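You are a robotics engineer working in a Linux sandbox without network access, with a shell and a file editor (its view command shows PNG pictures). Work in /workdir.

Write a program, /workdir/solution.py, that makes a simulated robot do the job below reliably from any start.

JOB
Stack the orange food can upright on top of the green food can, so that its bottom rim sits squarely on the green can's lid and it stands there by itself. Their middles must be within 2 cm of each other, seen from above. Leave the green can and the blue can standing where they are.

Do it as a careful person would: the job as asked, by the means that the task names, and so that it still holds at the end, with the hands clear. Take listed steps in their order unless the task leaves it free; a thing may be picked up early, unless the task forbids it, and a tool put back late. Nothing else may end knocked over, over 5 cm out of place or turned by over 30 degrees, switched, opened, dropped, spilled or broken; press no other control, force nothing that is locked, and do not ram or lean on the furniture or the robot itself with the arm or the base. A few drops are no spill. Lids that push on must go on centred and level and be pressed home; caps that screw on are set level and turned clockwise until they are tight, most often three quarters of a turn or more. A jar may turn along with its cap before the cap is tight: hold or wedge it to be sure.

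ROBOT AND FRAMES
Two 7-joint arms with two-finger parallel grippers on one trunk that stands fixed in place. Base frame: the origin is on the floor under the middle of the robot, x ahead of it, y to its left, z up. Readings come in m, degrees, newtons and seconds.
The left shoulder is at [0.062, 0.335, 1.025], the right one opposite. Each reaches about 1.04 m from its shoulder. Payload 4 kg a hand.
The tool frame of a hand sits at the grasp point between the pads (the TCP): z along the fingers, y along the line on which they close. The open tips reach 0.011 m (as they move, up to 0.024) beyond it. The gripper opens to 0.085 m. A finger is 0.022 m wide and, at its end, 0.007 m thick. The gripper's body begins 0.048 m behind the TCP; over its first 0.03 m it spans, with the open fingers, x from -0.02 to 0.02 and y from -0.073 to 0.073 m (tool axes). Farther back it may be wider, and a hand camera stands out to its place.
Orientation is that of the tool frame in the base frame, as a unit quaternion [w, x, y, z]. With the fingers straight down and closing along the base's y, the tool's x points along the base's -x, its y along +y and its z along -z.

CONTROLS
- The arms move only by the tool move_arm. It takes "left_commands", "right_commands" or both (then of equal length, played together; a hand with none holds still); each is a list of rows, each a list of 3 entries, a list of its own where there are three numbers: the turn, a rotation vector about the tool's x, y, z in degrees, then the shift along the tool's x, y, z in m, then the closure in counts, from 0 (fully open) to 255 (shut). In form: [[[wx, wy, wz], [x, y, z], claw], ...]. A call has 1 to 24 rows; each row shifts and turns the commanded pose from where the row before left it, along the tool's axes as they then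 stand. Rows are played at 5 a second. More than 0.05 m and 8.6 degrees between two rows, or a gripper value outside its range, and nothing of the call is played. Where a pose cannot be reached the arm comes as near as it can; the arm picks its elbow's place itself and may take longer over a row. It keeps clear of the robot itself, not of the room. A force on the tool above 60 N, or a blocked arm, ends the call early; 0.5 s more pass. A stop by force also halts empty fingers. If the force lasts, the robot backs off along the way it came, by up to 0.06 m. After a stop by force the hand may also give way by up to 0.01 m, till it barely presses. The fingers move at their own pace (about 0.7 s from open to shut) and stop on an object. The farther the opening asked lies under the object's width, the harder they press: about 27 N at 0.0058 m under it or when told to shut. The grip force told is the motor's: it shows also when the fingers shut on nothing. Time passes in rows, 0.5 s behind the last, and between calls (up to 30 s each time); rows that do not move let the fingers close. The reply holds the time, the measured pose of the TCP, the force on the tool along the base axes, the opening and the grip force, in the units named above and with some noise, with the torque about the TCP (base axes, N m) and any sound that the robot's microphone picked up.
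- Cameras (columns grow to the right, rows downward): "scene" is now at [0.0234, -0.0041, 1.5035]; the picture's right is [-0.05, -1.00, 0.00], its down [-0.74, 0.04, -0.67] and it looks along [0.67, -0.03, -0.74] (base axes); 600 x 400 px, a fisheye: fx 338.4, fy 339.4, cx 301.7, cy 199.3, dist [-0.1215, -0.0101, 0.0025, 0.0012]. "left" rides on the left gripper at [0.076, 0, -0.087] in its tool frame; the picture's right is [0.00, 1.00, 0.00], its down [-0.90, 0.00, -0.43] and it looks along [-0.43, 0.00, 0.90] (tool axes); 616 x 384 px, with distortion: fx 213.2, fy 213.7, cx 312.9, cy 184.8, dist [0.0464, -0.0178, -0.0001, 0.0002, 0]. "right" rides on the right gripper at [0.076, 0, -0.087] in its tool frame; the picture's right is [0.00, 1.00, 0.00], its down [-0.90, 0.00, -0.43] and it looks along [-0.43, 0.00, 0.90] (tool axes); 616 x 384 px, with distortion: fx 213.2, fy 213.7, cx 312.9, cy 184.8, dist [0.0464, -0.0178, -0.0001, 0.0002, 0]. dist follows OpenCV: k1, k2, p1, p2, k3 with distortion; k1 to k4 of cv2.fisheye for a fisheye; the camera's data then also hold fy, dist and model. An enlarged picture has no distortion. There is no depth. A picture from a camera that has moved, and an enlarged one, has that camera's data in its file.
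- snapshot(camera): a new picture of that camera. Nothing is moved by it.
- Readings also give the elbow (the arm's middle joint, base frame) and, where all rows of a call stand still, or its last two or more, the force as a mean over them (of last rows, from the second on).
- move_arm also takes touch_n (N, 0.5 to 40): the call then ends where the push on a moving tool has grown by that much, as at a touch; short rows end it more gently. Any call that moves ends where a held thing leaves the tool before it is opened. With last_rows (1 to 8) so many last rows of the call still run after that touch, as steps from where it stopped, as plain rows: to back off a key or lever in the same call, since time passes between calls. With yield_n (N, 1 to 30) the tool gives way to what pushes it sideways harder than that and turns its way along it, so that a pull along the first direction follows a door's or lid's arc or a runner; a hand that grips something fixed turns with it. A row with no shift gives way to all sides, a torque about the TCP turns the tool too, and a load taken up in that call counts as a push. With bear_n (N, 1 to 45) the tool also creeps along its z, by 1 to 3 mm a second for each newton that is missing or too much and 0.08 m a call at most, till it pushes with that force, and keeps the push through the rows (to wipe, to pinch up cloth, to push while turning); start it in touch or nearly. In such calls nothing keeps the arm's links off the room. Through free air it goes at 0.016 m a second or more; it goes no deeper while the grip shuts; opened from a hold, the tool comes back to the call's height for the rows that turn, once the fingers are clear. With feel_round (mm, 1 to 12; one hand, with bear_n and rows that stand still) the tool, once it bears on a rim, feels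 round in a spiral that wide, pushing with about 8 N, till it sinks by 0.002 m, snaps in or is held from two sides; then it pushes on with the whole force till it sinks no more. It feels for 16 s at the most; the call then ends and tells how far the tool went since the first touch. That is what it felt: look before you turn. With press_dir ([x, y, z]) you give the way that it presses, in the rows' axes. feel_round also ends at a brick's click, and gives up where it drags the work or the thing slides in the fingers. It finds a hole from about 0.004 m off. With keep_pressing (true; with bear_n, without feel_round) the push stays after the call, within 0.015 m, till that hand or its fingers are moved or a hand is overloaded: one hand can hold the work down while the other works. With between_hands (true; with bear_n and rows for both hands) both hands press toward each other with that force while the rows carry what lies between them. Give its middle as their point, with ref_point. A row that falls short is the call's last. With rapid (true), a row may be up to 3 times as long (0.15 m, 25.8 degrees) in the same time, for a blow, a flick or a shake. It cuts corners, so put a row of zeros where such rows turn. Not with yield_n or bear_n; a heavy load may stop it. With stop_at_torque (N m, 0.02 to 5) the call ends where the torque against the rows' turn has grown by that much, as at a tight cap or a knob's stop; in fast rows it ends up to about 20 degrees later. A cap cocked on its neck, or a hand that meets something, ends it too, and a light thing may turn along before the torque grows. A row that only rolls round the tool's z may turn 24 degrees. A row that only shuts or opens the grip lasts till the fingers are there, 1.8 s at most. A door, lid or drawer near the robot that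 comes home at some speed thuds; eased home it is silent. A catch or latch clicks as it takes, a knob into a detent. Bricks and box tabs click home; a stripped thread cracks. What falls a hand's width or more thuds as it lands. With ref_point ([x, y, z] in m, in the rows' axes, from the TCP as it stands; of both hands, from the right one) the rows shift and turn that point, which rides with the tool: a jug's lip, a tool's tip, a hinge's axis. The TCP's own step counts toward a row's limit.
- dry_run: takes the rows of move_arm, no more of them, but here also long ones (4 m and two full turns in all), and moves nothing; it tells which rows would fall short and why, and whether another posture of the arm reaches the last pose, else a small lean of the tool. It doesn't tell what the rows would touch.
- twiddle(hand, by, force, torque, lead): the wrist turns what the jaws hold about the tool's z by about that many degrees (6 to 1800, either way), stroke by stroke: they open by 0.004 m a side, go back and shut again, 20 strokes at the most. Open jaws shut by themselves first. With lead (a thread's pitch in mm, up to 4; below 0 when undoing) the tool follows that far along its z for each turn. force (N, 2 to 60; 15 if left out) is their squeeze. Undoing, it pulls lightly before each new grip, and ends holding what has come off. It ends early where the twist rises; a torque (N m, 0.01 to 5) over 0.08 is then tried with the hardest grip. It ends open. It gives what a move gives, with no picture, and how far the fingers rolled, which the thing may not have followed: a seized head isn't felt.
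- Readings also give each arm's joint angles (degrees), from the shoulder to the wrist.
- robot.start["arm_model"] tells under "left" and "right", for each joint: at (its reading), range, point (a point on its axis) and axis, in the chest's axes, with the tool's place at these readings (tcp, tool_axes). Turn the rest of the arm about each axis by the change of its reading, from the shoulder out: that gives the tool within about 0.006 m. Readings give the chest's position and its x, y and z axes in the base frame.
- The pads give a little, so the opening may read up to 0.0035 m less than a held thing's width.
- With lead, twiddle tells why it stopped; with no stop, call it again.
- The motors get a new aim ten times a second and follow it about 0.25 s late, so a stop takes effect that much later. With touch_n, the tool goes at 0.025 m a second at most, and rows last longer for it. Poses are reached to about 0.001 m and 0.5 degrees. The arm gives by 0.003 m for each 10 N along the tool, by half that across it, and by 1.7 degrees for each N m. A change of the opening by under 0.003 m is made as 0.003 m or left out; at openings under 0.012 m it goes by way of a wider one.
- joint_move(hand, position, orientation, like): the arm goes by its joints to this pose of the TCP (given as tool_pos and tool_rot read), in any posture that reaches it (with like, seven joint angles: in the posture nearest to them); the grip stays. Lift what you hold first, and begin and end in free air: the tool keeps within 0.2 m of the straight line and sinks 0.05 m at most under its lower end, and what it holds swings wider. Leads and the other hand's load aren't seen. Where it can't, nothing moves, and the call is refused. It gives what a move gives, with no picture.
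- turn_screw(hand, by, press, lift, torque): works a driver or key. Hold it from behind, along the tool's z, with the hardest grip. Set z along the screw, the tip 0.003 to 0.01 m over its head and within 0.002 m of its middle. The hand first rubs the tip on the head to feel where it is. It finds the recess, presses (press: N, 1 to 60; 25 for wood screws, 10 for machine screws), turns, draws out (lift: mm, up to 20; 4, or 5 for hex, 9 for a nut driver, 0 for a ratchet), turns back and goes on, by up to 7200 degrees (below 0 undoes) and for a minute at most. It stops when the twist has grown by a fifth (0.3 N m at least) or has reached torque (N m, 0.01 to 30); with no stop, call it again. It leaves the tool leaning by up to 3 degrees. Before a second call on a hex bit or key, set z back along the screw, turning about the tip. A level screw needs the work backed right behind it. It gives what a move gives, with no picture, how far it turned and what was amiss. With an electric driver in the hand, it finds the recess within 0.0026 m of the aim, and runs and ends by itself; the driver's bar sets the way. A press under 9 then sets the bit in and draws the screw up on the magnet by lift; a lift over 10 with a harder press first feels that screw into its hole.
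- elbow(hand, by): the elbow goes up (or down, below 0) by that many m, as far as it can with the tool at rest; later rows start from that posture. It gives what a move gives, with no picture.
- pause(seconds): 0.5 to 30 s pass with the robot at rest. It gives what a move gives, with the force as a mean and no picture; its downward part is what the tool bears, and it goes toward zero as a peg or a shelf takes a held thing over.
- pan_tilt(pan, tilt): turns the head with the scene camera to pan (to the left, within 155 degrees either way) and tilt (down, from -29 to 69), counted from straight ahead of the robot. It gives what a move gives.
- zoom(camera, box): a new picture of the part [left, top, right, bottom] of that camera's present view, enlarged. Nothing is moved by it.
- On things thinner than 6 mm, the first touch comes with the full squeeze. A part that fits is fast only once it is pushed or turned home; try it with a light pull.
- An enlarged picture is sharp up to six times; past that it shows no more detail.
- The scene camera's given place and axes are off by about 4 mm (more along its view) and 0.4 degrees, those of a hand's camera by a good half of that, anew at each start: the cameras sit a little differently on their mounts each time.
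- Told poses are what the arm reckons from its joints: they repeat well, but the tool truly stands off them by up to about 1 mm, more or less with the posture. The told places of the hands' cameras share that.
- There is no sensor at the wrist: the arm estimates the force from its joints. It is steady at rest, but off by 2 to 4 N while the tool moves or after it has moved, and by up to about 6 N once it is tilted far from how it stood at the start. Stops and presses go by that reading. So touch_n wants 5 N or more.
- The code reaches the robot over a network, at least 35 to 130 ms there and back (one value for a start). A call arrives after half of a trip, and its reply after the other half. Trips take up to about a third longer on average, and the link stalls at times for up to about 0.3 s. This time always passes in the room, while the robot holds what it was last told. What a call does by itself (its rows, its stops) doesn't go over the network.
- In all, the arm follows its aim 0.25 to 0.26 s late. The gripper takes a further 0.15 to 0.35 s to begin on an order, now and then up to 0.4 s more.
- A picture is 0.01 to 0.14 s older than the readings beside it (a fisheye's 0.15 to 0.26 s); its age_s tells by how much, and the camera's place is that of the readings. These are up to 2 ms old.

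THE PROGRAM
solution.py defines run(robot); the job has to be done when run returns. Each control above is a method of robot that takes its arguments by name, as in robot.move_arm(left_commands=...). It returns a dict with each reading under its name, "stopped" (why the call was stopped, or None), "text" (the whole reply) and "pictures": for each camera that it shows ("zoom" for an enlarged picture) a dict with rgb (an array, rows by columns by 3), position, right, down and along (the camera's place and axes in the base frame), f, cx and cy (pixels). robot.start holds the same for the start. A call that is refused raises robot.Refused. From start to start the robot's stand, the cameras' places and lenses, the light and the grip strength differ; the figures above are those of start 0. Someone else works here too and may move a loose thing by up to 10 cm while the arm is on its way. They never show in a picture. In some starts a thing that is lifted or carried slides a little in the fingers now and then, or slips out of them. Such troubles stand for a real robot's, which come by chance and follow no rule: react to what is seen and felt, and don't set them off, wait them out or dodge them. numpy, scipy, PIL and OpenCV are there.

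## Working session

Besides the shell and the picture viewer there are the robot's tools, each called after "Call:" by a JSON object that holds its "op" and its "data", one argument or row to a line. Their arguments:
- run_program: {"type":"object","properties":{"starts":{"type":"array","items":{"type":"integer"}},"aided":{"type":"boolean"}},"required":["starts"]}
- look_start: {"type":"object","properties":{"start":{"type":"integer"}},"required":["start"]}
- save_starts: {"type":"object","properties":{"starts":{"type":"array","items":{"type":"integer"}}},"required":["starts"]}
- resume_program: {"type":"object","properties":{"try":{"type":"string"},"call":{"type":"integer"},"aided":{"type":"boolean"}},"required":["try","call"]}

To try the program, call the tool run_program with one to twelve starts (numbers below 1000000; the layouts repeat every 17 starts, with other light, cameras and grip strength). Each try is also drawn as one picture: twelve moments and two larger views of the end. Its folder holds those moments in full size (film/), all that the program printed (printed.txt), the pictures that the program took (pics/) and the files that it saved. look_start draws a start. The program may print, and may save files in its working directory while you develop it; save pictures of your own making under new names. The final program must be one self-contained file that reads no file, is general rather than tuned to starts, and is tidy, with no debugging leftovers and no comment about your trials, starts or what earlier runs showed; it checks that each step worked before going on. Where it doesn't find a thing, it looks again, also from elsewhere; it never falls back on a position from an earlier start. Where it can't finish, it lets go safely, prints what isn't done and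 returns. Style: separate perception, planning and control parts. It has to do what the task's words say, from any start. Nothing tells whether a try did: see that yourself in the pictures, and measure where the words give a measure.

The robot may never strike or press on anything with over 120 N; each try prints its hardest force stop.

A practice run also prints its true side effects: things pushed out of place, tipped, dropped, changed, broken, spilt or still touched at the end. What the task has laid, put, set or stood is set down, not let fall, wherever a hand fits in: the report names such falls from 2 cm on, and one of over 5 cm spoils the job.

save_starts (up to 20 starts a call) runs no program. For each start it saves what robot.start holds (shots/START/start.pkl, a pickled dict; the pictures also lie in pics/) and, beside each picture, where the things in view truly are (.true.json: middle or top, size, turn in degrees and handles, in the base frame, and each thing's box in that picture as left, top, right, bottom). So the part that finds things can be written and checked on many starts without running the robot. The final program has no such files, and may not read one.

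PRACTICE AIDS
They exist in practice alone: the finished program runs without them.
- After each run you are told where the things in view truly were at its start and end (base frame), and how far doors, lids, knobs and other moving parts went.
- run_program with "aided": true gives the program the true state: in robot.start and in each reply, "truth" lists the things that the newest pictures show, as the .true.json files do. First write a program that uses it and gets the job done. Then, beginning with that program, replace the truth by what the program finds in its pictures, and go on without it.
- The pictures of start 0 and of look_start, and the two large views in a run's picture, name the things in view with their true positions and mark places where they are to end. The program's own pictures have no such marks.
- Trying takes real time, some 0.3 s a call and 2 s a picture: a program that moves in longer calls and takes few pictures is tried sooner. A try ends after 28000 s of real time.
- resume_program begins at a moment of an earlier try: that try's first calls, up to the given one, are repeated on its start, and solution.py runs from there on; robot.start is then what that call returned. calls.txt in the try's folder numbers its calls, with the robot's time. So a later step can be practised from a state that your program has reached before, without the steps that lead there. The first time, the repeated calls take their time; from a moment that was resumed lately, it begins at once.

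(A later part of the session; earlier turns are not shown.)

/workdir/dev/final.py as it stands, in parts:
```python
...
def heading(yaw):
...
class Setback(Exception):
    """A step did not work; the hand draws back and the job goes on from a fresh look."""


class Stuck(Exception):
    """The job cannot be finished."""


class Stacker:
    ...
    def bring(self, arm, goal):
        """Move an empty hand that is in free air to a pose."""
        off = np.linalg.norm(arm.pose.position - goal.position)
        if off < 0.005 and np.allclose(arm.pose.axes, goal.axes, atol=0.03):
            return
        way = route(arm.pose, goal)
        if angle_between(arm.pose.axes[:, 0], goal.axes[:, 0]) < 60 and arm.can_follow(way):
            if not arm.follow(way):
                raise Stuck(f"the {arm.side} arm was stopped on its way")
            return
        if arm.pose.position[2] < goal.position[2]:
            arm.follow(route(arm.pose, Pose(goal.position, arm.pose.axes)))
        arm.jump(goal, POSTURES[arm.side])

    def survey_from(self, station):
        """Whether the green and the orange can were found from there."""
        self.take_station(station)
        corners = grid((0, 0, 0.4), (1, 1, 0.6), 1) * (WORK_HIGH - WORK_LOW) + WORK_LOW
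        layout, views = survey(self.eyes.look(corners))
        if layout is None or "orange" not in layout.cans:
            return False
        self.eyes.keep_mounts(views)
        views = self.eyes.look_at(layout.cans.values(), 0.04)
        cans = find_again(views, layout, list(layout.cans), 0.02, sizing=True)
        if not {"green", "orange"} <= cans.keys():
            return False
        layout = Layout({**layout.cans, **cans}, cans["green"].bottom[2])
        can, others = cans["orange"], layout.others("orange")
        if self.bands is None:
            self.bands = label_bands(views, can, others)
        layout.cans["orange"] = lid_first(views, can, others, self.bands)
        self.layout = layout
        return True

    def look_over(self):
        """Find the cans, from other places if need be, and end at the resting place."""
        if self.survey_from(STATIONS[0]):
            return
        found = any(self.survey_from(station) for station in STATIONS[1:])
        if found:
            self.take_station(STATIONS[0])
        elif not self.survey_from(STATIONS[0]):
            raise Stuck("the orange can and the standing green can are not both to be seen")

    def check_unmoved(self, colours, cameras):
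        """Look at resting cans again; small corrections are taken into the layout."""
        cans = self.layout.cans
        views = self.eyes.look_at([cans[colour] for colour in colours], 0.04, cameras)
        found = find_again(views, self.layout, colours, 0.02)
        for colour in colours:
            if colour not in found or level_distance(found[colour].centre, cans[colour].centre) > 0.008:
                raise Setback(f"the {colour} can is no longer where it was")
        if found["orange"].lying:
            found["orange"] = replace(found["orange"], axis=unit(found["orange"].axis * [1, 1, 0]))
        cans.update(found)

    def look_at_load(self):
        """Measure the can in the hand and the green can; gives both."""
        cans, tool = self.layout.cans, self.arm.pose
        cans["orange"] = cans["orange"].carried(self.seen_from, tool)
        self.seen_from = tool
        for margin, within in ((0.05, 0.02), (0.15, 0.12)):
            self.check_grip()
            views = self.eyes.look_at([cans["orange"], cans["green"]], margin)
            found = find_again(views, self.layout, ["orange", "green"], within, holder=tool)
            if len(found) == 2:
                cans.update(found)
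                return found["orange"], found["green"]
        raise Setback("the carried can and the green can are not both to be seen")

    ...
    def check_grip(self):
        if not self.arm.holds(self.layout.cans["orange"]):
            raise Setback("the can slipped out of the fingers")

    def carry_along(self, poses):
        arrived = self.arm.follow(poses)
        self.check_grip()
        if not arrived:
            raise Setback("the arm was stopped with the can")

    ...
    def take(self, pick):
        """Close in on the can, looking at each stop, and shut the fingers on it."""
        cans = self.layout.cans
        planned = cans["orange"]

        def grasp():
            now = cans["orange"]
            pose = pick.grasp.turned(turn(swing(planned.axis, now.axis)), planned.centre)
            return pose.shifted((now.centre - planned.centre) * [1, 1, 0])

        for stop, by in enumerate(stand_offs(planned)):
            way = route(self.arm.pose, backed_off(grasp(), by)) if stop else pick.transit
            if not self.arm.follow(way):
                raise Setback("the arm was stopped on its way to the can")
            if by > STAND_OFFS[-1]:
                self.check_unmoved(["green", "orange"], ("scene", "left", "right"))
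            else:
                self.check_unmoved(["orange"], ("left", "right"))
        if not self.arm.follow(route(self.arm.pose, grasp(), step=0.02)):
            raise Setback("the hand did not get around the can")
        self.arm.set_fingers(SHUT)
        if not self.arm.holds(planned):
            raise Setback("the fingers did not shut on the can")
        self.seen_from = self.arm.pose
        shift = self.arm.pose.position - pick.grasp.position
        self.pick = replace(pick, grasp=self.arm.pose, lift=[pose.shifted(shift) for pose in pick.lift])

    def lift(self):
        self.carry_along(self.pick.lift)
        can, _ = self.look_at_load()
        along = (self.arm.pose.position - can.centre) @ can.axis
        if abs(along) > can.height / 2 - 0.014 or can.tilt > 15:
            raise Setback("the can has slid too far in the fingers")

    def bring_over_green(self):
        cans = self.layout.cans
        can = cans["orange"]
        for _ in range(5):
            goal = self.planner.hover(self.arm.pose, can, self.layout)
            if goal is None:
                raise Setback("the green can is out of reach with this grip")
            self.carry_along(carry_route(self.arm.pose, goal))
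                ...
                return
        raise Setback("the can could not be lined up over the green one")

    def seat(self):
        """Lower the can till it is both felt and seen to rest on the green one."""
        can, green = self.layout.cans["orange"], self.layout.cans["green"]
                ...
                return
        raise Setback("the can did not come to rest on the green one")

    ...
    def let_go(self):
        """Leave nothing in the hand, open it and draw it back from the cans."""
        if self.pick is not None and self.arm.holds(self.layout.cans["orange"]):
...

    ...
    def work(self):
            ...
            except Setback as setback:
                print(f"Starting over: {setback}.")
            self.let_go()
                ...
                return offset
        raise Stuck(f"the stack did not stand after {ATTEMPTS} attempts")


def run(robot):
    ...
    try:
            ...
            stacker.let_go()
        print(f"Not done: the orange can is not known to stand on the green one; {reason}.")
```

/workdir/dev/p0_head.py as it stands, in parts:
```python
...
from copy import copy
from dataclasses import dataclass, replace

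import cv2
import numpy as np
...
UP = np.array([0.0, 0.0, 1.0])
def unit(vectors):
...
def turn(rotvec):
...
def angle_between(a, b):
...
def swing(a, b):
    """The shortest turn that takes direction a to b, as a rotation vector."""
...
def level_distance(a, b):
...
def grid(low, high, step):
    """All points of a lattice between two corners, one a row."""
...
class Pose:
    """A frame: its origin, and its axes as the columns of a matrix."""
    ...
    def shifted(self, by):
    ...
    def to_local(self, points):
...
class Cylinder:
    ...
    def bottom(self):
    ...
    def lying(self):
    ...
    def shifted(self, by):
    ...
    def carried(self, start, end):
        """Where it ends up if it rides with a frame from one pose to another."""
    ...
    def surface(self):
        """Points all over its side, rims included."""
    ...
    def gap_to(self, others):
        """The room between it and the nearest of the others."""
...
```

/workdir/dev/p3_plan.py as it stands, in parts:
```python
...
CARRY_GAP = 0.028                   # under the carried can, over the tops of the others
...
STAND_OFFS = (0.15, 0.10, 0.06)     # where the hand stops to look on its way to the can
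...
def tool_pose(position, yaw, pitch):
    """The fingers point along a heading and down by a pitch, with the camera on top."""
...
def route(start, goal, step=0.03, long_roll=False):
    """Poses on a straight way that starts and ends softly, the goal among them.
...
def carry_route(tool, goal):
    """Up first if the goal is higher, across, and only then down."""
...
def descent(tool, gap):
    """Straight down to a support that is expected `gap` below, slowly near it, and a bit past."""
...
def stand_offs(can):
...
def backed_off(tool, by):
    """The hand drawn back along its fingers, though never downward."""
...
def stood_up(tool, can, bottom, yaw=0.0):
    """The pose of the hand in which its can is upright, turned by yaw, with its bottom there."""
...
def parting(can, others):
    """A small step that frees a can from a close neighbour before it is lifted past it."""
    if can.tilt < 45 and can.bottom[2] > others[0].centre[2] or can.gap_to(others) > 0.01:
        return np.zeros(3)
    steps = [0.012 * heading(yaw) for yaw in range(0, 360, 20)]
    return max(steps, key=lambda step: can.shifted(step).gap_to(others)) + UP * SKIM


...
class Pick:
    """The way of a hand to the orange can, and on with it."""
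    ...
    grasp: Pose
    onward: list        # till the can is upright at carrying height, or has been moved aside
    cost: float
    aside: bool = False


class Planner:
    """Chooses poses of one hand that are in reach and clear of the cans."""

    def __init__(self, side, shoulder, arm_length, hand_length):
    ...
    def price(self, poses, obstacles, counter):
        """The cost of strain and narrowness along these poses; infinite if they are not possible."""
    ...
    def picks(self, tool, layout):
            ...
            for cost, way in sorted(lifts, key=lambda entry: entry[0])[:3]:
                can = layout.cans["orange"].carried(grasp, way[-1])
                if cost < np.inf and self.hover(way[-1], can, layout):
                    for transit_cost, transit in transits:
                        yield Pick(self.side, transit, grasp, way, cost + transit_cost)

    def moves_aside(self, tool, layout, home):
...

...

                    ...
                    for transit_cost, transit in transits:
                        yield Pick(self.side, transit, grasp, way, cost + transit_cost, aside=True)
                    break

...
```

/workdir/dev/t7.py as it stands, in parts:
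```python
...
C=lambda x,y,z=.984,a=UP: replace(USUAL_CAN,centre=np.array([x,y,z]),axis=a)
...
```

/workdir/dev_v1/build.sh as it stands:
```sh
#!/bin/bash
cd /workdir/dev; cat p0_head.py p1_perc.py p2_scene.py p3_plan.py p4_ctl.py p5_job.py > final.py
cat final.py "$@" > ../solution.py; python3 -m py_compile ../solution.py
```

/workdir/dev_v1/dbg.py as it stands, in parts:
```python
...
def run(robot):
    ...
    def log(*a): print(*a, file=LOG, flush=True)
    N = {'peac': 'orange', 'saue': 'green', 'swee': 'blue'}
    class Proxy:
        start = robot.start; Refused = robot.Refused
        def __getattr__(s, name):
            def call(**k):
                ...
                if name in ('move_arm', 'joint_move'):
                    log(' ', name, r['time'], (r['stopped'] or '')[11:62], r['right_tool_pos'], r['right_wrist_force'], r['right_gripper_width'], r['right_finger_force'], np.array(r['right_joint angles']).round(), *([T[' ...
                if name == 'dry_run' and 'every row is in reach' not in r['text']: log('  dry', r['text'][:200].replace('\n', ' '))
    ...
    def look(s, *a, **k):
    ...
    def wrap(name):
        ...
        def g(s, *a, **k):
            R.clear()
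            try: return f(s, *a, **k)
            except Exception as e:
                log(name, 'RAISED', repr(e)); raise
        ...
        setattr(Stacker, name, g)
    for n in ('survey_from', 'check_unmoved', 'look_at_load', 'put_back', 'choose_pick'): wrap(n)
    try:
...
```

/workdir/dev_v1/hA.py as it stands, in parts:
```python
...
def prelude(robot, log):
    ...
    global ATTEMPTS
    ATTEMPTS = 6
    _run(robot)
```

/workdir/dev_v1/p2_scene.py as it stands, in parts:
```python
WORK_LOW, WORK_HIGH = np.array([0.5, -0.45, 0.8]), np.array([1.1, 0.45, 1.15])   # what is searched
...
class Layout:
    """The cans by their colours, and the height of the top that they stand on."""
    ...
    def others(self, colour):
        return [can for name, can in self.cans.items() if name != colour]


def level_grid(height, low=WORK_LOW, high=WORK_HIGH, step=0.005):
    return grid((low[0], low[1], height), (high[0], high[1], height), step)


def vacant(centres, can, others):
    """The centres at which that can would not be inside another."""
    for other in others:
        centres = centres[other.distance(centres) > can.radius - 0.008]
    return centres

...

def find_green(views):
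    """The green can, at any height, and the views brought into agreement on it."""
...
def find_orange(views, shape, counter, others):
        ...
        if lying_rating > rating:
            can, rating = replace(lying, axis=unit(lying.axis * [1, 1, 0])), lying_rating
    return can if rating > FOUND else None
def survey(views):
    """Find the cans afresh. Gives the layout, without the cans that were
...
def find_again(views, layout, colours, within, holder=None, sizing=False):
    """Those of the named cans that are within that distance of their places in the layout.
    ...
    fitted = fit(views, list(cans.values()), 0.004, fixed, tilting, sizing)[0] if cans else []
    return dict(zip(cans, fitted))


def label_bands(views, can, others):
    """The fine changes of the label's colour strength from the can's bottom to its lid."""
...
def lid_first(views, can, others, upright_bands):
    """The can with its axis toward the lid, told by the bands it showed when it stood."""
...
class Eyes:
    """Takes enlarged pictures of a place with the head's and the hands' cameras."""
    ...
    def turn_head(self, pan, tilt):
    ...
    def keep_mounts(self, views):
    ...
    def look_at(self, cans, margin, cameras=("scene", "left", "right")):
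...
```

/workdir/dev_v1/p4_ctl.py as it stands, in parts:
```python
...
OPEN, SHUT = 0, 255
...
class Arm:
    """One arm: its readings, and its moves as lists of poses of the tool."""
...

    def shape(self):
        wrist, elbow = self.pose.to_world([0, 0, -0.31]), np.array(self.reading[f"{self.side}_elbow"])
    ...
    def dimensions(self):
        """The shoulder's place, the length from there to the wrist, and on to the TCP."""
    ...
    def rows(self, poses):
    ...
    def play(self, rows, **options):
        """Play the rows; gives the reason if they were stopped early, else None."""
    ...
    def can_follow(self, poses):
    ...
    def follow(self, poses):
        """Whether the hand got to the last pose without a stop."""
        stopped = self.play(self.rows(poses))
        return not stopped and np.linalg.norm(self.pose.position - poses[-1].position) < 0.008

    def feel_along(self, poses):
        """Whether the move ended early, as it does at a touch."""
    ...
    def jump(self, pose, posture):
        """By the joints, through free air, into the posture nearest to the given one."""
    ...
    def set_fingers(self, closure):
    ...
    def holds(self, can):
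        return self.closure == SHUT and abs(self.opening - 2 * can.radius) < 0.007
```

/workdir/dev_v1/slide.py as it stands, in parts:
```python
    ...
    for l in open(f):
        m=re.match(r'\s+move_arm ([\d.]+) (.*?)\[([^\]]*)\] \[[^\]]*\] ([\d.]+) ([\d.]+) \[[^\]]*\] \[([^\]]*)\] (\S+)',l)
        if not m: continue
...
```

```bash
cd /workdir/dev; python3 - <<'E'
s=open('p2_scene.py').read()
s=s.replace('''        return [can for name, can in self.cans.items() if name != colour]
''','''        return [can for name, can in self.cans.items() if name != colour]

    def support_under(self, point):
        """The spot below a point on which the orange can would come to rest."""
        tops = [can.top[2] for can in self.others("orange")
                if level_distance(can.centre, point) < can.radius]
        return np.array([*point[:2], max([self.counter, *tops])])

    def carrying_level(self, point):
        """The spot over a point at which the orange can's bottom passes over the others."""
        return np.array([*point[:2], max(can.top[2] for can in self.others("orange")) + CARRY_GAP])
''')
open('p2_scene.py','w').write(s)
E
python3 - <<'E'
s=open('/workdir/dev/p2_scene.py').read()
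a=s.index('\n    def carrying_level'); b=s.index('\n\ndef level_grid')
s=s[:a]+s[b:]
open('/workdir/dev/p2_scene.py','w').write(s)
s=open('/workdir/dev/p3_plan.py').read()
s=s.replace('''    if can.tilt < 45 and can.bottom[2] > others[0].centre[2] or can.gap_to(others) > 0.01:
        return np.zeros(3)
''','''    others = [other for other in others if other.top[2] > can.centre[2]]
    if can.gap_to(others) > 0.01:
        return np.zeros(3)
''')
s=s.replace('''    onward: list        # till the can is upright at carrying height, or has been moved aside
    cost: float
    aside: bool = False
''','''    onward: list        # till the can is upright at carrying height, or has been moved aside
    hover: Pose         # over the green can; None if the can is only moved aside
    cost: float

    def whole_way(self):
        way = self.transit + route(self.transit[-1], self.grasp) + self.onward
        return way + route(way[-1], self.hover) if self.hover else way
''')
s=s.replace('''                can = layout.cans["orange"].carried(grasp, way[-1])
                if cost < np.inf and self.hover(way[-1], can, layout):
                    for transit_cost, transit in transits:
                        yield Pick(self.side, transit, grasp, way, cost + transit_cost)
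''','''                can = layout.cans["orange"].carried(grasp, way[-1])
                hover = self.hover(way[-1], can, layout) if cost < np.inf else None
                for transit_cost, transit in transits if hover else ():
                    yield Pick(self.side, transit, grasp, way, hover, cost + transit_cost)
''')
s=s.replace("yield Pick(self.side, transit, grasp, way, cost + transit_cost, aside=True)","yield Pick(self.side, transit, grasp, way, None, cost + transit_cost)")
s=s.rstrip('\n')+'''

    def way_back(self, tool, can, pick, layout):
        """With the can to over the place where it was taken: upright if the hand has the
        room to set it down so, else turned back the way it came."""
        top = pick.onward[-1]
        lifted = can.carried(tool, top)
        spot = layout.support_under(lifted.centre)
        seated = stood_up(top, lifted, spot)
        if self.price([seated], layout.others("orange"), layout.counter) < np.inf:
            height = can.bottom[2]
            if level_distance(tool.position, top.position) > 0.02:
                height = max(height, layout.cans["green"].top[2] + CARRY_GAP)
            return carry_route(tool, seated.shifted(UP * (height - spot[2])))
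        low = next(i for i, pose in enumerate(pick.onward)
                   if pose.position[2] > min(pick.grasp.position[2] + 0.04, top.position[2] - 0.001))
        return carry_route(tool, top) + pick.onward[low:-1][::-1]


'''
open('/workdir/dev/p3_plan.py','w').write(s)
s=open('/workdir/dev/p4_ctl.py').read()
s=s.replace('''        return self.closure == SHUT and abs(self.opening - 2 * can.radius) < 0.007
''','''        squeezing = self.closure == SHUT and self.reading[f"{self.side}_finger_force"] > 8
        return squeezing and abs(self.opening - 2 * can.radius) < 0.007
''')
s=s.replace('''    def shape(self):''','''    def is_at(self, goal):
        turned = Rotation.from_matrix(self.pose.axes.T @ goal.axes).magnitude()
        return np.linalg.norm(self.pose.position - goal.position) < 0.008 and turned < np.radians(3)

    def is_near_posture(self, posture):
        off = (np.subtract(self.reading[f"{self.side}_joint angles"], posture) + 180) % 360 - 180
        return np.abs(off).max() < 60

    def shape(self):''')
s=s.replace('''        stopped = self.play(self.rows(poses))
        return not stopped and np.linalg.norm(self.pose.position - poses[-1].position) < 0.008
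''','''        return not self.play(self.rows(poses)) and self.is_at(poses[-1])
''')
open('/workdir/dev/p4_ctl.py','w').write(s)
E
cat > p5_job.py <<'E'
# ======================================================================= job

ATTEMPTS = 20
CENTRED = 0.008         # the finished stack's cans may be this far apart, seen from above
POSTURES = {"left": [-25, 20, 16, 105, 95, -80, -52], "right": [10, 0, 20, 128, 60, -30, -45]}
# Where to look from: the head's pan and tilt, and the hands. The first is the resting place.
STATIONS = (
    ((0, 35), {"left": tool_pose((0.58, 0.33, 1.15), -55, 15),
               "right": tool_pose((0.56, -0.27, 1.15), 20, 20)}),
    ((-12, 38), {"left": tool_pose((0.56, 0.24, 1.22), -40, 25),
                 "right": tool_pose((0.58, -0.42, 1.20), 35, 25)}),
    ((12, 38), {"left": tool_pose((0.58, 0.40, 1.20), -35, 25),
                "right": tool_pose((0.58, -0.20, 1.22), 20, 30)}),
)


class Setback(Exception):
    """A step did not work; the hand draws back and the job goes on from a fresh look."""


class Stuck(Exception):
    """The job cannot be finished."""


class Stacker:
    def __init__(self, robot):
        self.arms = {side: Arm(robot, side) for side in ("left", "right")}
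        self.planners = {side: Planner(side, *arm.dimensions()) for side, arm in self.arms.items()}
        self.eyes = Eyes(robot, self.arms)
        self.arm, self.planner = self.arms["right"], self.planners["right"]     # the working ones
        self.layout = None
        self.bands = None       # of the orange label, as first seen
        self.home = None        # where the orange can was first seen
        self.pick = None        # the way that the can in the hand came
        self.seen_from = None   # the hand's pose when the can in it was last seen

    # ---- looking

    def bring(self, arm, goal):
        """Move an empty hand that is in free air to a pose, in the arm's usual posture."""
        posture = POSTURES[arm.side]
        if not arm.is_at(goal):
            way = route(arm.pose, goal)
            if arm.is_near_posture(posture) and arm.can_follow(way):
                if not arm.follow(way):
                    raise Stuck(f"the {arm.side} arm was stopped on its way")
            elif arm.pose.position[0] > goal.position[0] or arm.pose.position[2] < goal.position[2]:
                arm.follow(route(arm.pose, Pose(goal.position, arm.pose.axes)))   # room to swing
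        if not (arm.is_at(goal) and arm.is_near_posture(posture)):
            arm.jump(goal, posture)

    def take_station(self, station):
        head, poses = station
        for side, arm in self.arms.items():
            self.bring(arm, poses[side])
        self.eyes.turn_head(*head)

    def survey_from(self, station):
        """Whether the green and the orange can were found from there."""
        self.take_station(station)
        corners = grid((0, 0, 0.4), (1, 1, 0.6), 1) * (WORK_HIGH - WORK_LOW) + WORK_LOW
        layout, views = survey(self.eyes.look(corners))
        if layout is None or "orange" not in layout.cans:
            return False
        self.eyes.keep_mounts(views)
        views = self.eyes.look_at(layout.cans.values(), 0.04)
        cans = find_again(views, layout, list(layout.cans), 0.02, sizing=True)
        if not {"green", "orange"} <= cans.keys():
            return False
        layout = Layout({**layout.cans, **cans}, cans["green"].bottom[2])
        can, others = cans["orange"], layout.others("orange")
        if self.home is None:
            self.home, self.bands = can.centre, label_bands(views, can, others)
        layout.cans["orange"] = lid_first(views, can, others, self.bands)
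        self.layout = layout
        return True

    def look_over(self):
        """Find the cans, from other places if need be, and end at the resting place."""
        if not any(self.survey_from(station) for station in (*STATIONS, STATIONS[0])):
            raise Stuck("the orange can and the standing green can are not both to be seen")
        for side, arm in self.arms.items():
            self.bring(arm, STATIONS[0][1][side])

    def check_unmoved(self, colours, cameras):
        """Look at resting cans again; small corrections are taken into the layout."""
        cans = self.layout.cans
        views = self.eyes.look_at([cans[colour] for colour in colours], 0.04, cameras)
        found = find_again(views, self.layout, colours, 0.02)
        for colour in colours:
            if colour not in found or level_distance(found[colour].centre, cans[colour].centre) > 0.008:
                raise Setback(f"the {colour} can is no longer where it was")
        cans.update(found)

    def load(self):
        """The can in the hand, as last seen there."""
        return self.layout.cans["orange"].carried(self.seen_from, self.arm.pose)

    def look_at_load(self):
        """Measure the can in the hand and the green can; gives both."""
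        cans, tool = self.layout.cans, self.arm.pose
        cans["orange"], self.seen_from = self.load(), tool
        for margin, within in ((0.05, 0.02), (0.15, 0.12)):
            self.check_grip()
            views = self.eyes.look_at([cans["orange"], cans["green"]], margin)
            found = find_again(views, self.layout, ["orange", "green"], within, holder=tool)
            if len(found) == 2:
                cans.update(found)
                return found["orange"], found["green"]
        raise Setback("the carried can and the green can are not both to be seen")

    def stack_offset(self):
        """How far the cans' middles are apart from above; infinite if they are not stacked."""
        can, green = self.layout.cans["orange"], self.layout.cans["green"]
        resting = can.tilt < 5 and abs((can.bottom - green.top)[2]) < 0.008
        return level_distance(can.centre, green.centre) if resting else np.inf

    # ---- steps

    def check_grip(self):
        if not self.arm.holds(self.layout.cans["orange"]):
            raise Setback("the can slipped out of the fingers")

    def carry_along(self, poses):
        arrived = self.arm.follow(poses)
        self.check_grip()
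        if not arrived:
            raise Setback("the arm was stopped with the can")

    def choose_pick(self):
        """The best way to take the can up or, failing that, to move it aside."""
        for plan in (Planner.picks, partial(Planner.moves_aside, home=self.home)):
            picks = [pick for side, arm in self.arms.items()
                     for pick in plan(self.planners[side], arm.pose, self.layout)]
            for pick in sorted(picks, key=lambda pick: pick.cost)[:60]:
                if self.arms[pick.side].can_follow(pick.whole_way()):
                    return pick
        raise Stuck("neither hand has a clear way to the orange can")

    def take(self, pick):
        """Close in on the can, looking at each stop, and shut the fingers on it."""
        self.arm, self.planner = self.arms[pick.side], self.planners[pick.side]
        cans = self.layout.cans
        planned = cans["orange"]

        def grasp():
            now = cans["orange"]
            pose = pick.grasp.turned(turn(swing(planned.axis, now.axis)), planned.centre)
            return pose.shifted((now.centre - planned.centre) * [1, 1, 0])

        for stop, by in enumerate(stand_offs(planned)):
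            way = route(self.arm.pose, backed_off(grasp(), by)) if stop else pick.transit
            if not self.arm.follow(way):
                raise Setback("the arm was stopped on its way to the can")
            if by > STAND_OFFS[-1]:
                self.check_unmoved(["green", "orange"], ("scene", "left", "right"))
            else:
                self.check_unmoved(["orange"], ("left", "right"))
        if not self.arm.follow(route(self.arm.pose, grasp(), step=0.02)):
            raise Setback("the hand did not get around the can")
        self.arm.set_fingers(SHUT)
        if not self.arm.holds(planned):
            raise Setback("the fingers did not shut on the can")
        self.seen_from = tool = self.arm.pose
        onward = [pose.shifted(tool.position - pick.grasp.position) for pose in pick.onward]
        self.pick = replace(pick, grasp=tool, onward=route(tool, onward[0]) + onward[1:])

    def check_hold(self):
        can, _ = self.look_at_load()
        along = (self.arm.pose.position - can.centre) @ can.axis
        if abs(along) > can.height / 2 - 0.014 or can.tilt > 15:
            raise Setback("the can has slid too far in the fingers")

    def bring_over_green(self):
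        can = self.layout.cans["orange"]
        for _ in range(5):
            goal = self.planner.hover(self.arm.pose, can, self.layout)
            if goal is None:
                raise Setback("the green can is out of reach with this grip")
            self.carry_along(carry_route(self.arm.pose, goal))
            can, green = self.look_at_load()
            if level_distance(can.bottom, green.top) < 0.003 and can.tilt < 3:
                return
        raise Setback("the can could not be lined up over the green one")

    def seat(self):
        """Lower the can till it is both felt and seen to rest on the green one."""
        cans = self.layout.cans
        for _ in range(4):
            gap = (cans["orange"].bottom - cans["green"].top)[2]
            touched = self.arm.feel_along(descent(self.arm.pose, gap))
            can, green = self.look_at_load()
            if level_distance(can.bottom, green.top) > CENTRED or can.tilt > 6:
                self.bring_over_green()
            elif touched and (can.bottom - green.top)[2] < 0.005:
                self.pick = None
                return
        raise Setback("the can did not come to rest on the green one")

    def put_down(self):
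        """Set the can in the hand down: where it was taken, unless it is being moved aside."""
        if self.pick.hover:
            self.arm.follow(self.planner.way_back(self.arm.pose, self.load(), self.pick, self.layout))
        for _ in range(3):
            can = self.load()
            gap = can.surface()[:, 2].min() - self.layout.support_under(can.centre)[2]
            if gap < 0.003 or not self.arm.holds(can):
                return
            self.arm.feel_along(descent(self.arm.pose, gap))

    def let_go(self):
        """Leave nothing in the hand, open it and draw it back from the cans."""
        arm = self.arm
        if self.pick is not None and arm.holds(self.load()):
            self.put_down()
        self.pick = None
        if arm.closure != OPEN:
            arm.set_fingers(OPEN)
        rest = STATIONS[0][1][arm.side]
        if not arm.is_at(rest):
            back = backed_off(arm.pose, STAND_OFFS[1])
            rise = UP * np.clip(rest.position[2] - back.position[2], 0, 0.08)
            arm.follow(route(arm.pose, back, step=0.02) + route(back, back.shifted(rise)))

    def attempt(self):
        pick = self.choose_pick()
        self.take(pick)
        self.carry_along(self.pick.onward)
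        if pick.hover:
            self.check_hold()
            self.bring_over_green()
            self.seat()

    def work(self):
        self.look_over()
        for _ in range(ATTEMPTS):
            try:
                self.attempt()
            except Setback as setback:
                print(f"Starting over: {setback}.")
            self.let_go()
            self.look_over()
            if self.stack_offset() < CENTRED:
                return
        raise Stuck(f"the stack did not stand after {ATTEMPTS} attempts")


def run(robot):
    stacker = Stacker(robot)
    try:
        stacker.work()
        offset = 1000 * stacker.stack_offset()
        print(f"Done: the orange can stands on the green one, {offset:.0f} mm off its middle.")
    except (Stuck, robot.Refused) as reason:
        if stacker.arm.closure == SHUT:
            stacker.let_go()
        print(f"Not done: the orange can is not known to stand on the green one; {reason}.")
E
python3 - <<'E'
s=open('/workdir/dev/p0_head.py').read()
s=s.replace("from dataclasses import dataclass, replace\n","from dataclasses import dataclass, replace\nfrom functools import partial\n")
open('/workdir/dev/p0_head.py','w').write(s)
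s=open('/workdir/dev/p2_scene.py').read()
s=s.replace('''def find_green(views):''','''def at_rest(can):
    """A lying can with its axis level."""
    return replace(can, axis=unit(can.axis * [1, 1, 0])) if can.lying else can


def find_green(views):''')
s=s.replace("can, rating = replace(lying, axis=unit(lying.axis * [1, 1, 0])), lying_rating","can, rating = at_rest(lying), lying_rating")
s=s.replace('''    return dict(zip(cans, fitted))


def label''','''    return {colour: can if holder else at_rest(can) for colour, can in zip(cans, fitted)}


def label''')
open('/workdir/dev/p2_scene.py','w').write(s)
s=open('/workdir/dev/dbg.py').read()
s=s.replace("""                    log(' ', name, r['time'], (r['stopped'] or '')[11:62], r['right_tool_pos'], r['right_wrist_force'], r['right_gripper_width'], r['right_finger_force'], np.array(r['right_joint angles']).round(),""",
"""                    h = 'left' if 'left_commands' in k or k.get('hand') == 'left' else 'right'
                    log(' ', name + h[0].upper(), r['time'], (r['stopped'] or '')[11:62], r[h + '_tool_pos'], r[h + '_wrist_force'], r[h + '_gripper_width'], r[h + '_finger_force'], np.array(r[h + '_joint angles']).round(),""")
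s=s.replace("'put_back'","'put_down'")
s=s.replace("""            try: return f(s, *a, **k)
""","""            try:
                r = f(s, *a, **k)
                if name == 'choose_pick':
                    z = r.grasp.axes[:, 2]; c = s.layout.cans['orange']
                    log('PICK', r.side, 'aside' if r.hover is None else 'pick', round(r.cost), 'yaw', round(np.degrees(np.arctan2(z[1], z[0]))), 'pitch', round(angle_between(z, UP) - 90), 'local', r.grasp.to_local(c.centre) * 1e3, 'axis', c.axis * 10)
                return r
""")
s=s.replace("class Proxy:\n","class Proxy:\n        truth = T\n")
open('/workdir/dev/dbg.py','w').write(s)
s=open('/workdir/dev/t7.py').read()
s=s.replace("p.aside","(p.hover is None)")
open('/workdir/dev/t7.py','w').write(s)
s=open('/workdir/dev/slide.py').read()
s=s.replace("move_arm (","move_arm[LR]? (")
open('/workdir/dev/slide.py','w').write(s)
s=open('/workdir/dev/hA.py').read()
s=s.replace("ATTEMPTS = 6","ATTEMPTS = 10")
open('/workdir/dev/hA.py','w').write(s)
E
./build.sh dbg.py hA.py; python3 t7.py 3 6
```

```text
up (0.75, -0.14) [ 0.031 -0.083]  gap 0.014  rP(c157 y68 p15) 0s
up (0.75, -0.09) [-0.151 -0.057]  gap 0.088  rP(c45 y56 p15) 2s
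lie (0.7, -0.09) [-0.079 -0.069] 40 gap 0.014  rP(c209 y2 p74) 3s
up (0.75, -0.14) [ 0.072 -0.055]  gap 0.017  NONE 1s
up (0.75, -0.09) [ 0.041 -0.078]  gap 0.014  rP(c203 y71 p15) 0s
lie (0.7, -0.09) [-0.072 -0.165] 210 gap 0.078  rP(c140 y31 p60) 3s
```

```bash
cd /workdir/dev; cat > t9.py <<'E'
from t7 import *
which=sys.argv[1]
for h in [(.75,-.14),(.75,-.09),(.7,-.09)]:
    hh=np.array([*h,.984]); out=[]
    for yaw in range(0,360,20):
        cans={'green':C(*(hh+[.03,.18,0])),'blue':C(*(hh+[.18,.07,0])),'orange':C(*hh)}
        cans[which]=cans[which].shifted(.1*heading(yaw))
        p=plan(Layout(cans,.93),hh)
        out.append(f'{yaw}:'+('NONE' if p is None else f"{p.side[0]}{'P' if p.hover else 'A'}{p.cost:.0f}"))
    print(which,h,*out,flush=True)
E
(OMP_NUM_THREADS=1 python3 t9.py orange > a.txt & OMP_NUM_THREADS=1 python3 t9.py green > b.txt; wait); cat a.txt b.txt
```

```text
orange (0.75, -0.14) 0:rP20 20:rP20 40:rP25 60:rP72 80:rP58 100:rP28 120:rP33 140:rP37 160:rP36 180:rP35 200:rP34 220:rP30 240:rP26 260:rP19 280:rP17 300:rP18 320:rP18 340:rP19
orange (0.75, -0.09) 0:rP21 20:rP22 40:rP22 60:rP73 80:rP58 100:rP25 120:rP33 140:rP38 160:rP37 180:rP36 200:rP34 220:rP30 240:rP25 260:rP18 280:rP17 300:rP18 320:rP19 340:rP20
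orange (0.7, -0.09) 0:rP19 20:rP20 40:rP21 60:rP61 80:rP53 100:rP35 120:rP39 140:rP43 160:rP42 180:rP43 200:rP39 220:rP36 240:rP30 260:rP25 280:rP21 300:rP16 320:rP17 340:rP18
green (0.75, -0.14) 0:rP23 20:rP22 40:rP19 60:rP17 80:rP17 100:rP17 120:rP17 140:rP17 160:rP17 180:rP17 200:rP19 220:rP22 240:rP88 260:rP67 280:rP27 300:rP27 320:rP27 340:rP26
green (0.75, -0.09) 0:rP23 20:rP20 40:rP18 60:rP18 80:rP18 100:rP18 120:rP18 140:rP18 160:rP18 180:rP18 200:rP18 220:rP21 240:rP76 260:rP61 280:rP26 300:rP26 320:rP25 340:rP23
green (0.7, -0.09) 0:rP32 20:rP27 40:rP27 60:rP23 80:rP22 100:rP22 120:rP20 140:rP20 160:rP22 180:rP22 200:rP26 220:rP27 240:rP76 260:rP57 280:rP34 300:rP34 320:rP33 340:rP32
```

Call:
{"op": "run_program", "data": {
  "starts": [6,7,8,9,10,11,12,13],
  "aided": true
}}

```text
start 6: the program ran to its end; ended at 139 s after 107 calls; force stops 0; side effects: none; picture: runs/011_start6/film.png
truly, at the start (base frame, m): peaches can middle [0.75, -0.14, 0.984], turned 0.0 degrees; sauerkraut can middle [0.78, 0.04, 0.984], turned 0.0 degrees
truly, at the end (base frame, m): peaches can middle [0.778, 0.04, 1.092], turned 23.0 degrees; sauerkraut can middle [0.78, 0.04, 0.984], turned 0.0 degrees; grey bowl middle [0.935, 0.397, 0.962], turned 0.0 degrees; foil ball middle [0.969, 0.252, 0.941], turned 3.0 degrees
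truly, parts that move: drawer unit top drawer slides from 0 (shut) to 400 (open) mm: 0 at the start, 0 to 0 on the way, 0 at the end; drawer unit third drawer slides from 0 (shut) to 400 (open) mm: 0 at the start, 0 to 0 on the way, 0 at the end
Starting over: the can slipped out of the fingers.
harness drop 3 11
Starting over: harness drop.
Done: the orange can stands on the green one, 2 mm off its middle.

start 7: the program ran to its end; ended at 176 s after 107 calls; force stops 0; side effects: none; picture: runs/011_start7/film.png
truly, at the start (base frame, m): peaches can middle [0.75, -0.09, 0.984], turned 0.0 degrees; sauerkraut can middle [0.78, 0.09, 0.984], turned 0.0 degrees
truly, at the end (base frame, m): peaches can middle [0.779, 0.088, 1.092], turned -107.0 degrees; sauerkraut can middle [0.78, 0.09, 0.984], turned 0.0 degrees; grey bowl middle [0.935, 0.447, 0.962], turned 0.0 degrees; foil ball middle [0.969, 0.302, 0.941], turned 3.0 degrees
truly, parts that move: drawer unit top drawer slides from 0 (shut) to 400 (open) mm: 0 at the start, 0 to 0 on the way, 0 at the end; drawer unit third drawer slides from 0 (shut) to 400 (open) mm: 0 at the start, 0 to 0 on the way, 0 at the end
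Starting over: the can slipped out of the fingers.
harness drop 1 10
Starting over: harness drop.
Done: the orange can stands on the green one, 2 mm off its middle.

start 8: the program ran to its end; ended at 203 s after 165 calls; force stops 0; side effects: none; picture: runs/011_start8/film.png
truly, at the start (base frame, m): peaches can middle [0.7, -0.09, 0.984], turned 0.0 degrees; sauerkraut can middle [0.73, 0.09, 0.984], turned 0.0 degrees
truly, at the end (base frame, m): peaches can middle [0.731, 0.089, 1.092], turned -12.0 degrees; sauerkraut can middle [0.73, 0.09, 0.984], turned 0.0 degrees; grey bowl middle [0.885, 0.447, 0.962], turned 0.0 degrees; foil ball middle [0.919, 0.302, 0.941], turned 3.0 degrees; sweetcorn can middle [0.88, -0.02, 0.984], turned 0.0 degrees; vitamin c box middle [0.985, 0.375, 0.98], turned -65.0 degrees
truly, parts that move: drawer unit top drawer slides from 0 (shut) to 400 (open) mm: 0 at the start, 0 to 0 on the way, 0 at the end; drawer unit third drawer slides from 0 (shut) to 400 (open) mm: 0 at the start, 0 to 0 on the way, 0 at the end
Starting over: the can slipped out of the fingers.
harness drop 1 11
Starting over: harness drop.
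Starting over: the can slipped out of the fingers.
Starting over: the can slipped out of the fingers.
Done: the orange can stands on the green one, 1 mm off its middle.

start 9: the program ran to its end; ended at 244 s after 143 calls; force stops 0; side effects: none; picture: runs/011_start9/film.png
truly, at the start (base frame, m): peaches can middle [0.75, -0.14, 0.984], turned 0.0 degrees; sauerkraut can middle [0.78, 0.04, 0.984], turned 0.0 degrees
truly, at the end (base frame, m): peaches can middle [0.78, 0.04, 1.092], turned 130.0 degrees; sauerkraut can middle [0.78, 0.04, 0.984], turned 0.0 degrees; grey bowl middle [0.935, 0.397, 0.962], turned 0.0 degrees; foil ball middle [0.969, 0.252, 0.941], turned 3.0 degrees
truly, parts that move: drawer unit top drawer slides from 0 (shut) to 400 (open) mm: 0 at the start, 0 to 0 on the way, 0 at the end; coffee mill crank turns from 0 (shut) to 360 (open) degrees: -0 at the start, -0 to -0 on the way, -0 at the end; coffee maker switch turns from 0 (shut) to 24 (open) degrees: -0 at the start, -0 to -0 on the way, -0 at the end; drawer unit third drawer slides from 0 (shut) to 400 (open) mm: 0 at the start, 0 to 0 on the way, 0 at the end
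Starting over: the orange can is no longer where it was.
harness drop 1 13
Starting over: harness drop.
Starting over: the arm was stopped with the can.
Done: the orange can stands on the green one, 1 mm off its middle.

start 10: the program ran to its end; ended at 105 s after 80 calls; force stops 0; side effects: none; picture: runs/011_start10/film.png
truly, at the start (base frame, m): peaches can middle [0.75, -0.09, 0.984], turned 0.0 degrees; sauerkraut can middle [0.78, 0.09, 0.984], turned 0.0 degrees
truly, at the end (base frame, m): peaches can middle [0.78, 0.089, 1.092], turned 6.0 degrees; sauerkraut can middle [0.78, 0.09, 0.984], turned 0.0 degrees; grey bowl middle [0.935, 0.447, 0.962], turned 0.0 degrees; foil ball middle [0.969, 0.302, 0.941], turned 3.0 degrees
truly, parts that move: drawer unit top drawer slides from 0 (shut) to 400 (open) mm: 0 at the start, 0 to 0 on the way, 0 at the end; drawer unit third drawer slides from 0 (shut) to 400 (open) mm: 0 at the start, 0 to 0 on the way, 0 at the end
harness drop 3 11
Starting over: harness drop.
Done: the orange can stands on the green one, 1 mm off its middle.

start 11: the program ran to its end; ended at 235 s after 186 calls; force stops 0; side effects: none; picture: runs/011_start11/film.png
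truly, at the start (base frame, m): peaches can middle [0.7, -0.09, 0.984], turned 0.0 degrees; sauerkraut can middle [0.73, 0.09, 0.984], turned 0.0 degrees
truly, at the end (base frame, m): peaches can middle [0.729, 0.089, 1.092], turned -25.0 degrees; sauerkraut can middle [0.73, 0.09, 0.984], turned 0.0 degrees; grey bowl middle [0.885, 0.447, 0.962], turned 0.0 degrees; foil ball middle [0.919, 0.302, 0.941], turned 3.0 degrees; sweetcorn can middle [0.88, -0.02, 0.984], turned 0.0 degrees; vitamin c box middle [0.985, 0.375, 0.98], turned -65.0 degrees
truly, parts that move: drawer unit top drawer slides from 0 (shut) to 400 (open) mm: 0 at the start, 0 to 0 on the way, 0 at the end; drawer unit third drawer slides from 0 (shut) to 400 (open) mm: 0 at the start, 0 to 0 on the way, 0 at the end
harness drop 2 11
Starting over: harness drop.
Starting over: the orange can is no longer where it was.
Starting over: the can slipped out of the fingers.
Starting over: the can slipped out of the fingers.
Starting over: the can has slid too far in the fingers.
Done: the orange can stands on the green one, 1 mm off its middle.

start 12: the program ran to its end; ended at 127 s after 100 calls; force stops 0; side effects: none; picture: runs/011_start12/film.png
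truly, at the start (base frame, m): peaches can middle [0.75, -0.09, 0.984], turned 0.0 degrees; sauerkraut can middle [0.78, 0.09, 0.984], turned 0.0 degrees
truly, at the end (base frame, m): peaches can middle [0.778, 0.09, 1.092], turned 7.0 degrees; sauerkraut can middle [0.78, 0.09, 0.984], turned 0.0 degrees; grey bowl middle [0.935, 0.447, 0.962], turned 0.0 degrees; foil ball middle [0.969, 0.302, 0.941], turned 3.0 degrees
truly, parts that move: drawer unit top drawer slides from 0 (shut) to 400 (open) mm: 0 at the start, 0 to 0 on the way, 0 at the end
harness drop 1 11
Starting over: harness drop.
Starting over: the orange can is no longer where it was.
Done: the orange can stands on the green one, 2 mm off its middle.

start 13: the program ran to its end; ended at 124 s after 100 calls; force stops 0; side effects: none; picture: runs/011_start13/film.png
truly, at the start (base frame, m): peaches can middle [0.7, -0.09, 0.984], turned 0.0 degrees; sauerkraut can middle [0.73, 0.09, 0.984], turned 0.0 degrees
truly, at the end (base frame, m): peaches can middle [0.731, 0.09, 1.092], turned 9.0 degrees; sauerkraut can middle [0.73, 0.09, 0.984], turned 0.0 degrees; grey bowl middle [0.885, 0.447, 0.962], turned 0.0 degrees; foil ball middle [0.919, 0.302, 0.941], turned 3.0 degrees; sweetcorn can middle [0.88, -0.02, 0.984], turned 0.0 degrees; vitamin c box middle [0.985, 0.375, 0.98], turned -65.0 degrees
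truly, parts that move: drawer unit top drawer slides from 0 (shut) to 400 (open) mm: 0 at the start, 0 to 0 on the way, 0 at the end; drawer unit third drawer slides from 0 (shut) to 400 (open) mm: 0 at the start, 0 to 0 on the way, 0 at the end
Starting over: the orange can is no longer where it was.
harness drop 3 8
Starting over: harness drop.
Done: the orange can stands on the green one, 1 mm off its middle.
```

```bash
cd /workdir/runs; grep -h PICK 011_start*/log.txt | grep -v "pitch 15"; echo; sed -n '/HARN/,$p' 011_start9/log.txt | cut -c1-190 | head -52
```

```text
PICK left pick 220 yaw -21 pitch 54 local [-20.1  -0.   16.7] axis [-6.2  7.9 -0. ]
PICK right aside 302 yaw 7 pitch 50 local [30.3 -0.  25.4] axis [9.9 1.1 0. ]
PICK right aside 263 yaw -14 pitch 50 local [30.3  0.  25.5] axis [ 9.7 -2.4  0. ]
PICK right pick 206 yaw 45 pitch 67 local [ 4.3 -0.   5.5] axis [ 9.7 -2.4  0. ]

HARNESS open at row 1 of 13
  move_armR 68.8  [0.7833, -0.0138, 1.1358] [1.5, -1.7, 1.3] 0.0823 0.1 [ 34.  33.  20.  90.  36. -22. -42.] [0.908, -0.229, 0.967] 90
  move_armR 71.1  [0.7828, -0.0133, 1.1356] [1.7, -1.8, 1.0] 0.0851 0.1 [ 34.  33.  20.  90.  36. -22. -42.] [0.908, -0.234, 0.967] 90
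  move_armR 73.8  [0.6976, -0.0578, 1.162] [0.5, -3.1, 1.5] 0.0851 0.0 [ 37.  20.  24. 106.  35. -25. -37.] [0.908, -0.234, 0.967] 90
  move_armR 77.2  [0.5597, -0.2704, 1.1489] [0.9, -1.8, 0.5] 0.0851 0.1 [ 21.  -4.  30. 131.  63. -30. -47.] [0.908, -0.234, 0.967] 90
survey_from 11 [('b', 0.54), ('o', 0.1), ('o', 0.49), ('g', 0.65), ('b', 0.64), ('o', 0.53)] g:[-1.8  0.   4.3] t0 b:[-3.4  0.4  4.9] t0 o:[-3.1  1.   3.9] t90
PICK right aside 302 yaw 7 pitch 50 local [30.3 -0.  25.4] axis [9.9 1.1 0. ]
  move_armR 101.5  [0.8022, -0.2455, 1.0465] [-0.8, -0.3, 0.8] 0.0851 0.0 [  34.   43.   55.   71.  125.  -47. -146.] [0.908, -0.234, 0.967] 90
check_unmoved 12 [('g', 0.64), ('o', 0.49)] g:[-0.5  0.   4.6] t0 b:[-3.4  0.4  4.9] t0 o:[-1.7  1.6  4.9] t90
  move_armR 103.7  [0.8282, -0.2413, 1.0169] [-0.7, -0.3, 1.2] 0.0851 0.1 [  31.   47.   53.   68.  122.  -46. -145.] [0.908, -0.234, 0.967] 90
check_unmoved 13 [('o', 0.53)] g:[-0.5  0.   4.6] t0 b:[-3.4  0.4  4.9] t0 o:[-1.5  0.6  4.4] t90
  move_armR 105.8  [0.8671, -0.2374, 0.9708] [0.4, -1.1, 0.8] 0.0851 0.1 [  28.   55.   52.   61.  119.  -45. -148.] [0.908, -0.234, 0.967] 90
  move_armR 107.5  [0.867, -0.2374, 0.9716] [1.0, -1.4, 0.8] 0.0735 39.4 [  28.   55.   52.   61.  119.  -45. -148.] [0.909, -0.233, 0.967] 90
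  move_armR 110.0  [0.8297, -0.2001, 0.9792] [-1.0, -0.6, -4.3] 0.0735 39.5 [  44.   69.   92.   60.  105.  -64. -176.] [0.87, -0.21, 0.973] 93
put_down 13 [] g:[-0.5  0.   4.6] t0 b:[-3.4  0.4  4.9] t0 o:[ 36.5 -23.4  -1.6] t90
  move_armR 111.2  [0.8296, -0.2002, 0.9797] [0.2, -0.2, 2.7] 0.0851 0.0 [  44.   69.   92.   60.  105.  -64. -175.] [0.869, -0.213, 0.967] 90
  move_armR 114.5  [0.7704, -0.1868, 1.1093] [0.6, -1.5, 1.4] 0.0851 0.1 [  46.   67.  118.   58.   93.  -88. -176.] [0.869, -0.213, 0.967] 90
  move_armR 117.7  [0.5601, -0.2696, 1.1494] [1.9, 0.6, -0.2] 0.0851 0.1 [  65.   60.  134.   97.  107.  -94. -144.] [0.869, -0.213, 0.967] 90
  joint_moveR 123.8  [0.5596, -0.2698, 1.1499] [0.6, -0.5, 2.0] 0.0851 0.0 [ 15.  -4.  24. 130.  64. -29. -49.] [0.869, -0.213, 0.967] 90
survey_from 15 [('b', 0.53), ('o', 0.09), ('o', 0.48), ('g', 0.65), ('b', 0.64), ('o', 0.56)] g:[-2.2 -0.2  4.1] t0 b:[-3.8  0.2  4.7] t0 o:[-3.4  0.8  3.2] t90
PICK right aside 263 yaw -14 pitch 50 local [30.3  0.  25.5] axis [ 9.7 -2.4  0. ]
  move_armR 150.1  [0.7655, -0.1875, 1.0463] [-1.4, 0.7, 1.6] 0.0851 0.1 [  55.   57.   87.   72.  119.  -57. -175.] [0.869, -0.213, 0.967] 90
check_unmoved 16 [('g', 0.64), ('o', 0.53)] g:[-0.9  0.1  4.7] t0 b:[-3.8  0.2  4.7] t0 o:[-2.7  2.6  4.9] t90
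  move_armR 152.2  [0.7905, -0.1913, 1.0169] [-0.4, -0.7, 1.0] 0.0851 0.1 [  51.   60.   84.   69.  117.  -56. -175.] [0.869, -0.213, 0.967] 90
check_unmoved 17 [('o', 0.55)] g:[-0.9  0.1  4.7] t0 b:[-3.8  0.2  4.7] t0 o:[-5.6  3.1  4.5] t90
  move_armR 154.3  [0.8245, -0.2007, 0.9702] [0.3, 0.4, 2.1] 0.0851 0.1 [  47.   66.   82.   65.  112.  -54. -176.] [0.869, -0.213, 0.967] 90
  move_armR 156.1  [0.8245, -0.2007, 0.9705] [-0.8, 0.5, 2.0] 0.0731 39.4 [  47.   66.   82.   65.  113.  -54. -176.] [0.869, -0.212, 0.967] 90
  move_armR 158.9  [0.7197, -0.1405, 0.9774] [-0.4, -1.0, -4.3] 0.0731 40.2 [  65.   62.   87.   84.  115.  -50. -174.] [0.765, -0.152, 0.974] 90
  move_armR 160.9 row 7 (right hand): the force on the tool changed b [0.7208, -0.1403, 0.9703] [-0.1, -1.4, -1.5] 0.0731 39.0 [  65.   62.   86.   85.  114.  -50. -174.] [0.765, -0.151, 0.9
put_down 17 [] g:[-0.9  0.1  4.7] t0 b:[-3.8  0.2  4.7] t0 o:[ 98.4 -58.9   4.5] t90
  move_armR 162.2  [0.7208, -0.1403, 0.9705] [0.0, -1.4, 0.1] 0.0851 0.0 [  65.   62.   86.   85.  114.  -50. -174.] [0.765, -0.151, 0.967] 90
  move_armR 165.8  [0.6577, -0.125, 1.1265] [-0.3, -0.9, 0.0] 0.0851 0.1 [  71.   60.  113.   77.  114.  -76. -175.] [0.765, -0.151, 0.967] 90
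  move_armR 168.4  [0.5601, -0.2698, 1.1507] [0.6, -0.8, 0.8] 0.0851 0.0 [  77.   49.  124.  100.  119.  -73. -150.] [0.765, -0.151, 0.967] 90
  joint_moveR 174.2  [0.5597, -0.27, 1.1498] [1.2, -1.0, 1.4] 0.0851 0.1 [ 17.  -4.  26. 130.  65. -29. -49.] [0.765, -0.151, 0.967] 90
survey_from 19 [('b', 0.55), ('o', 0.12), ('o', 0.5), ('g', 0.64), ('b', 0.65), ('o', 0.59)] g:[-2.  -0.4  4.4] t0 b:[-3.7  0.1  5.1] t0 o:[-2.4  0.8  2.8] t90
PICK right pick 206 yaw 45 pitch 67 local [ 4.3 -0.   5.5] axis [ 9.7 -2.4  0. ]
  move_armR 200.4  [0.7288, -0.1778, 1.0662] [0.2, 0.1, 1.4] 0.0851 0.1 [162. -52. 110.  51.  43.  78. -45.] [0.765, -0.151, 0.967] 90
check_unmoved 20 [('g', 0.66), ('o', 0.53)] g:[0.7 0.1 4.3] t0 b:[-3.7  0.1  5.1] t0 o:[1.8 0.5 2.5] t90
  move_armR 203.0  [0.7448, -0.1681, 1.0288] [-0.8, -1.5, 0.8] 0.0851 0.1 [163. -55. 111.  52.  45.  74. -46.] [0.765, -0.151, 0.967] 90
check_unmoved 21 [('o', 0.48)] g:[0.7 0.1 4.3] t0 b:[-3.7  0.1  5.1] t0 o:[ 1.7 -0.8  2.4] t90
  move_armR 205.1  [0.7618, -0.1514, 0.9734] [-0.1, -0.9, -0.2] 0.0851 0.0 [165. -60. 113.  53.  48.  69. -47.] [0.765, -0.151, 0.967] 90
  move_armR 206.8  [0.7616, -0.1524, 0.9747] [-0.1, -1.1, 0.1] 0.0731 40.0 [165. -60. 113.  53.  48.  70. -47.] [0.766, -0.15, 0.967] 90
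  move_armR 213.4  [0.7625, -0.1531, 1.1182] [1.0, -1.2, -4.9] 0.0731 39.9 [170. -47. 150. 112.   7. -76.  18.] [0.771, -0.151, 1.122] 0
look_at_load 22 [('o', 0.53), ('g', 0.64)] g:[-2.2  0.9  4.2] t0 b:[-3.7  0.1  5.1] t0 o:[-2.9  1.1  2.4] t0
  move_armR 217.6  [0.772, 0.0371, 1.1169] [-1.0, -1.2, -3.1] 0.0731 39.5 [175. -80. 100.  95.   7. -76.  76.] [0.78, 0.04, 1.121] 0
look_at_load 23 [('o', 0.54), ('g', 0.56)] g:[-2.4  1.8  3.9] t0 b:[-3.7  0.1  5.1] t0 o:[-2.5  0.4  2.9] t0
  move_armR 221.6 row 10 (right hand): the force on the tool changed  [0.7721, 0.0371, 1.088] [-0.3, -0.8, -0.7] 0.0731 39.9 [175. -85.  99.  95.  10. -77.  77.] [0.78, 0.04, 1.092] 0
look_at_load 24 [('o', 0.52), ('g', 0.44)] g:[-2.1  1.3  3.4] t0 b:[-3.7  0.1  5.1] t0 o:[-2.9  0.6  2.7] t0
  move_armR 224.0  [0.7719, 0.0371, 1.0883] [0.3, -1.3, 0.7] 0.0851 0.1 [175. -85.  99.  95.  11. -77.  77.] [0.78, 0.04, 1.092] 0
  move_armR 227.4  [0.675, 0.0113, 1.1513] [-0.5, -2.8, 1.5] 0.0851 0.0 [173. -78.  93. 114.   2. -92.  83.] [0.78, 0.04, 1.092] 0
  move_armR 230.4  [0.5906, -0.195, 1.1498] [-0.1, -1.2, 2.3] 0.0851 0.1 [143. -83.  82. 145.   1. -94.  90.] [0.78, 0.04, 1.092] 0
  joint_moveR 238.2  [0.5598, -0.2697, 1.1493] [0.2, -0.8, 2.3] 0.0851 0.0 [ 19.  -4.  28. 131.  63. -29. -48.] [0.78, 0.04, 1.092] 0
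```

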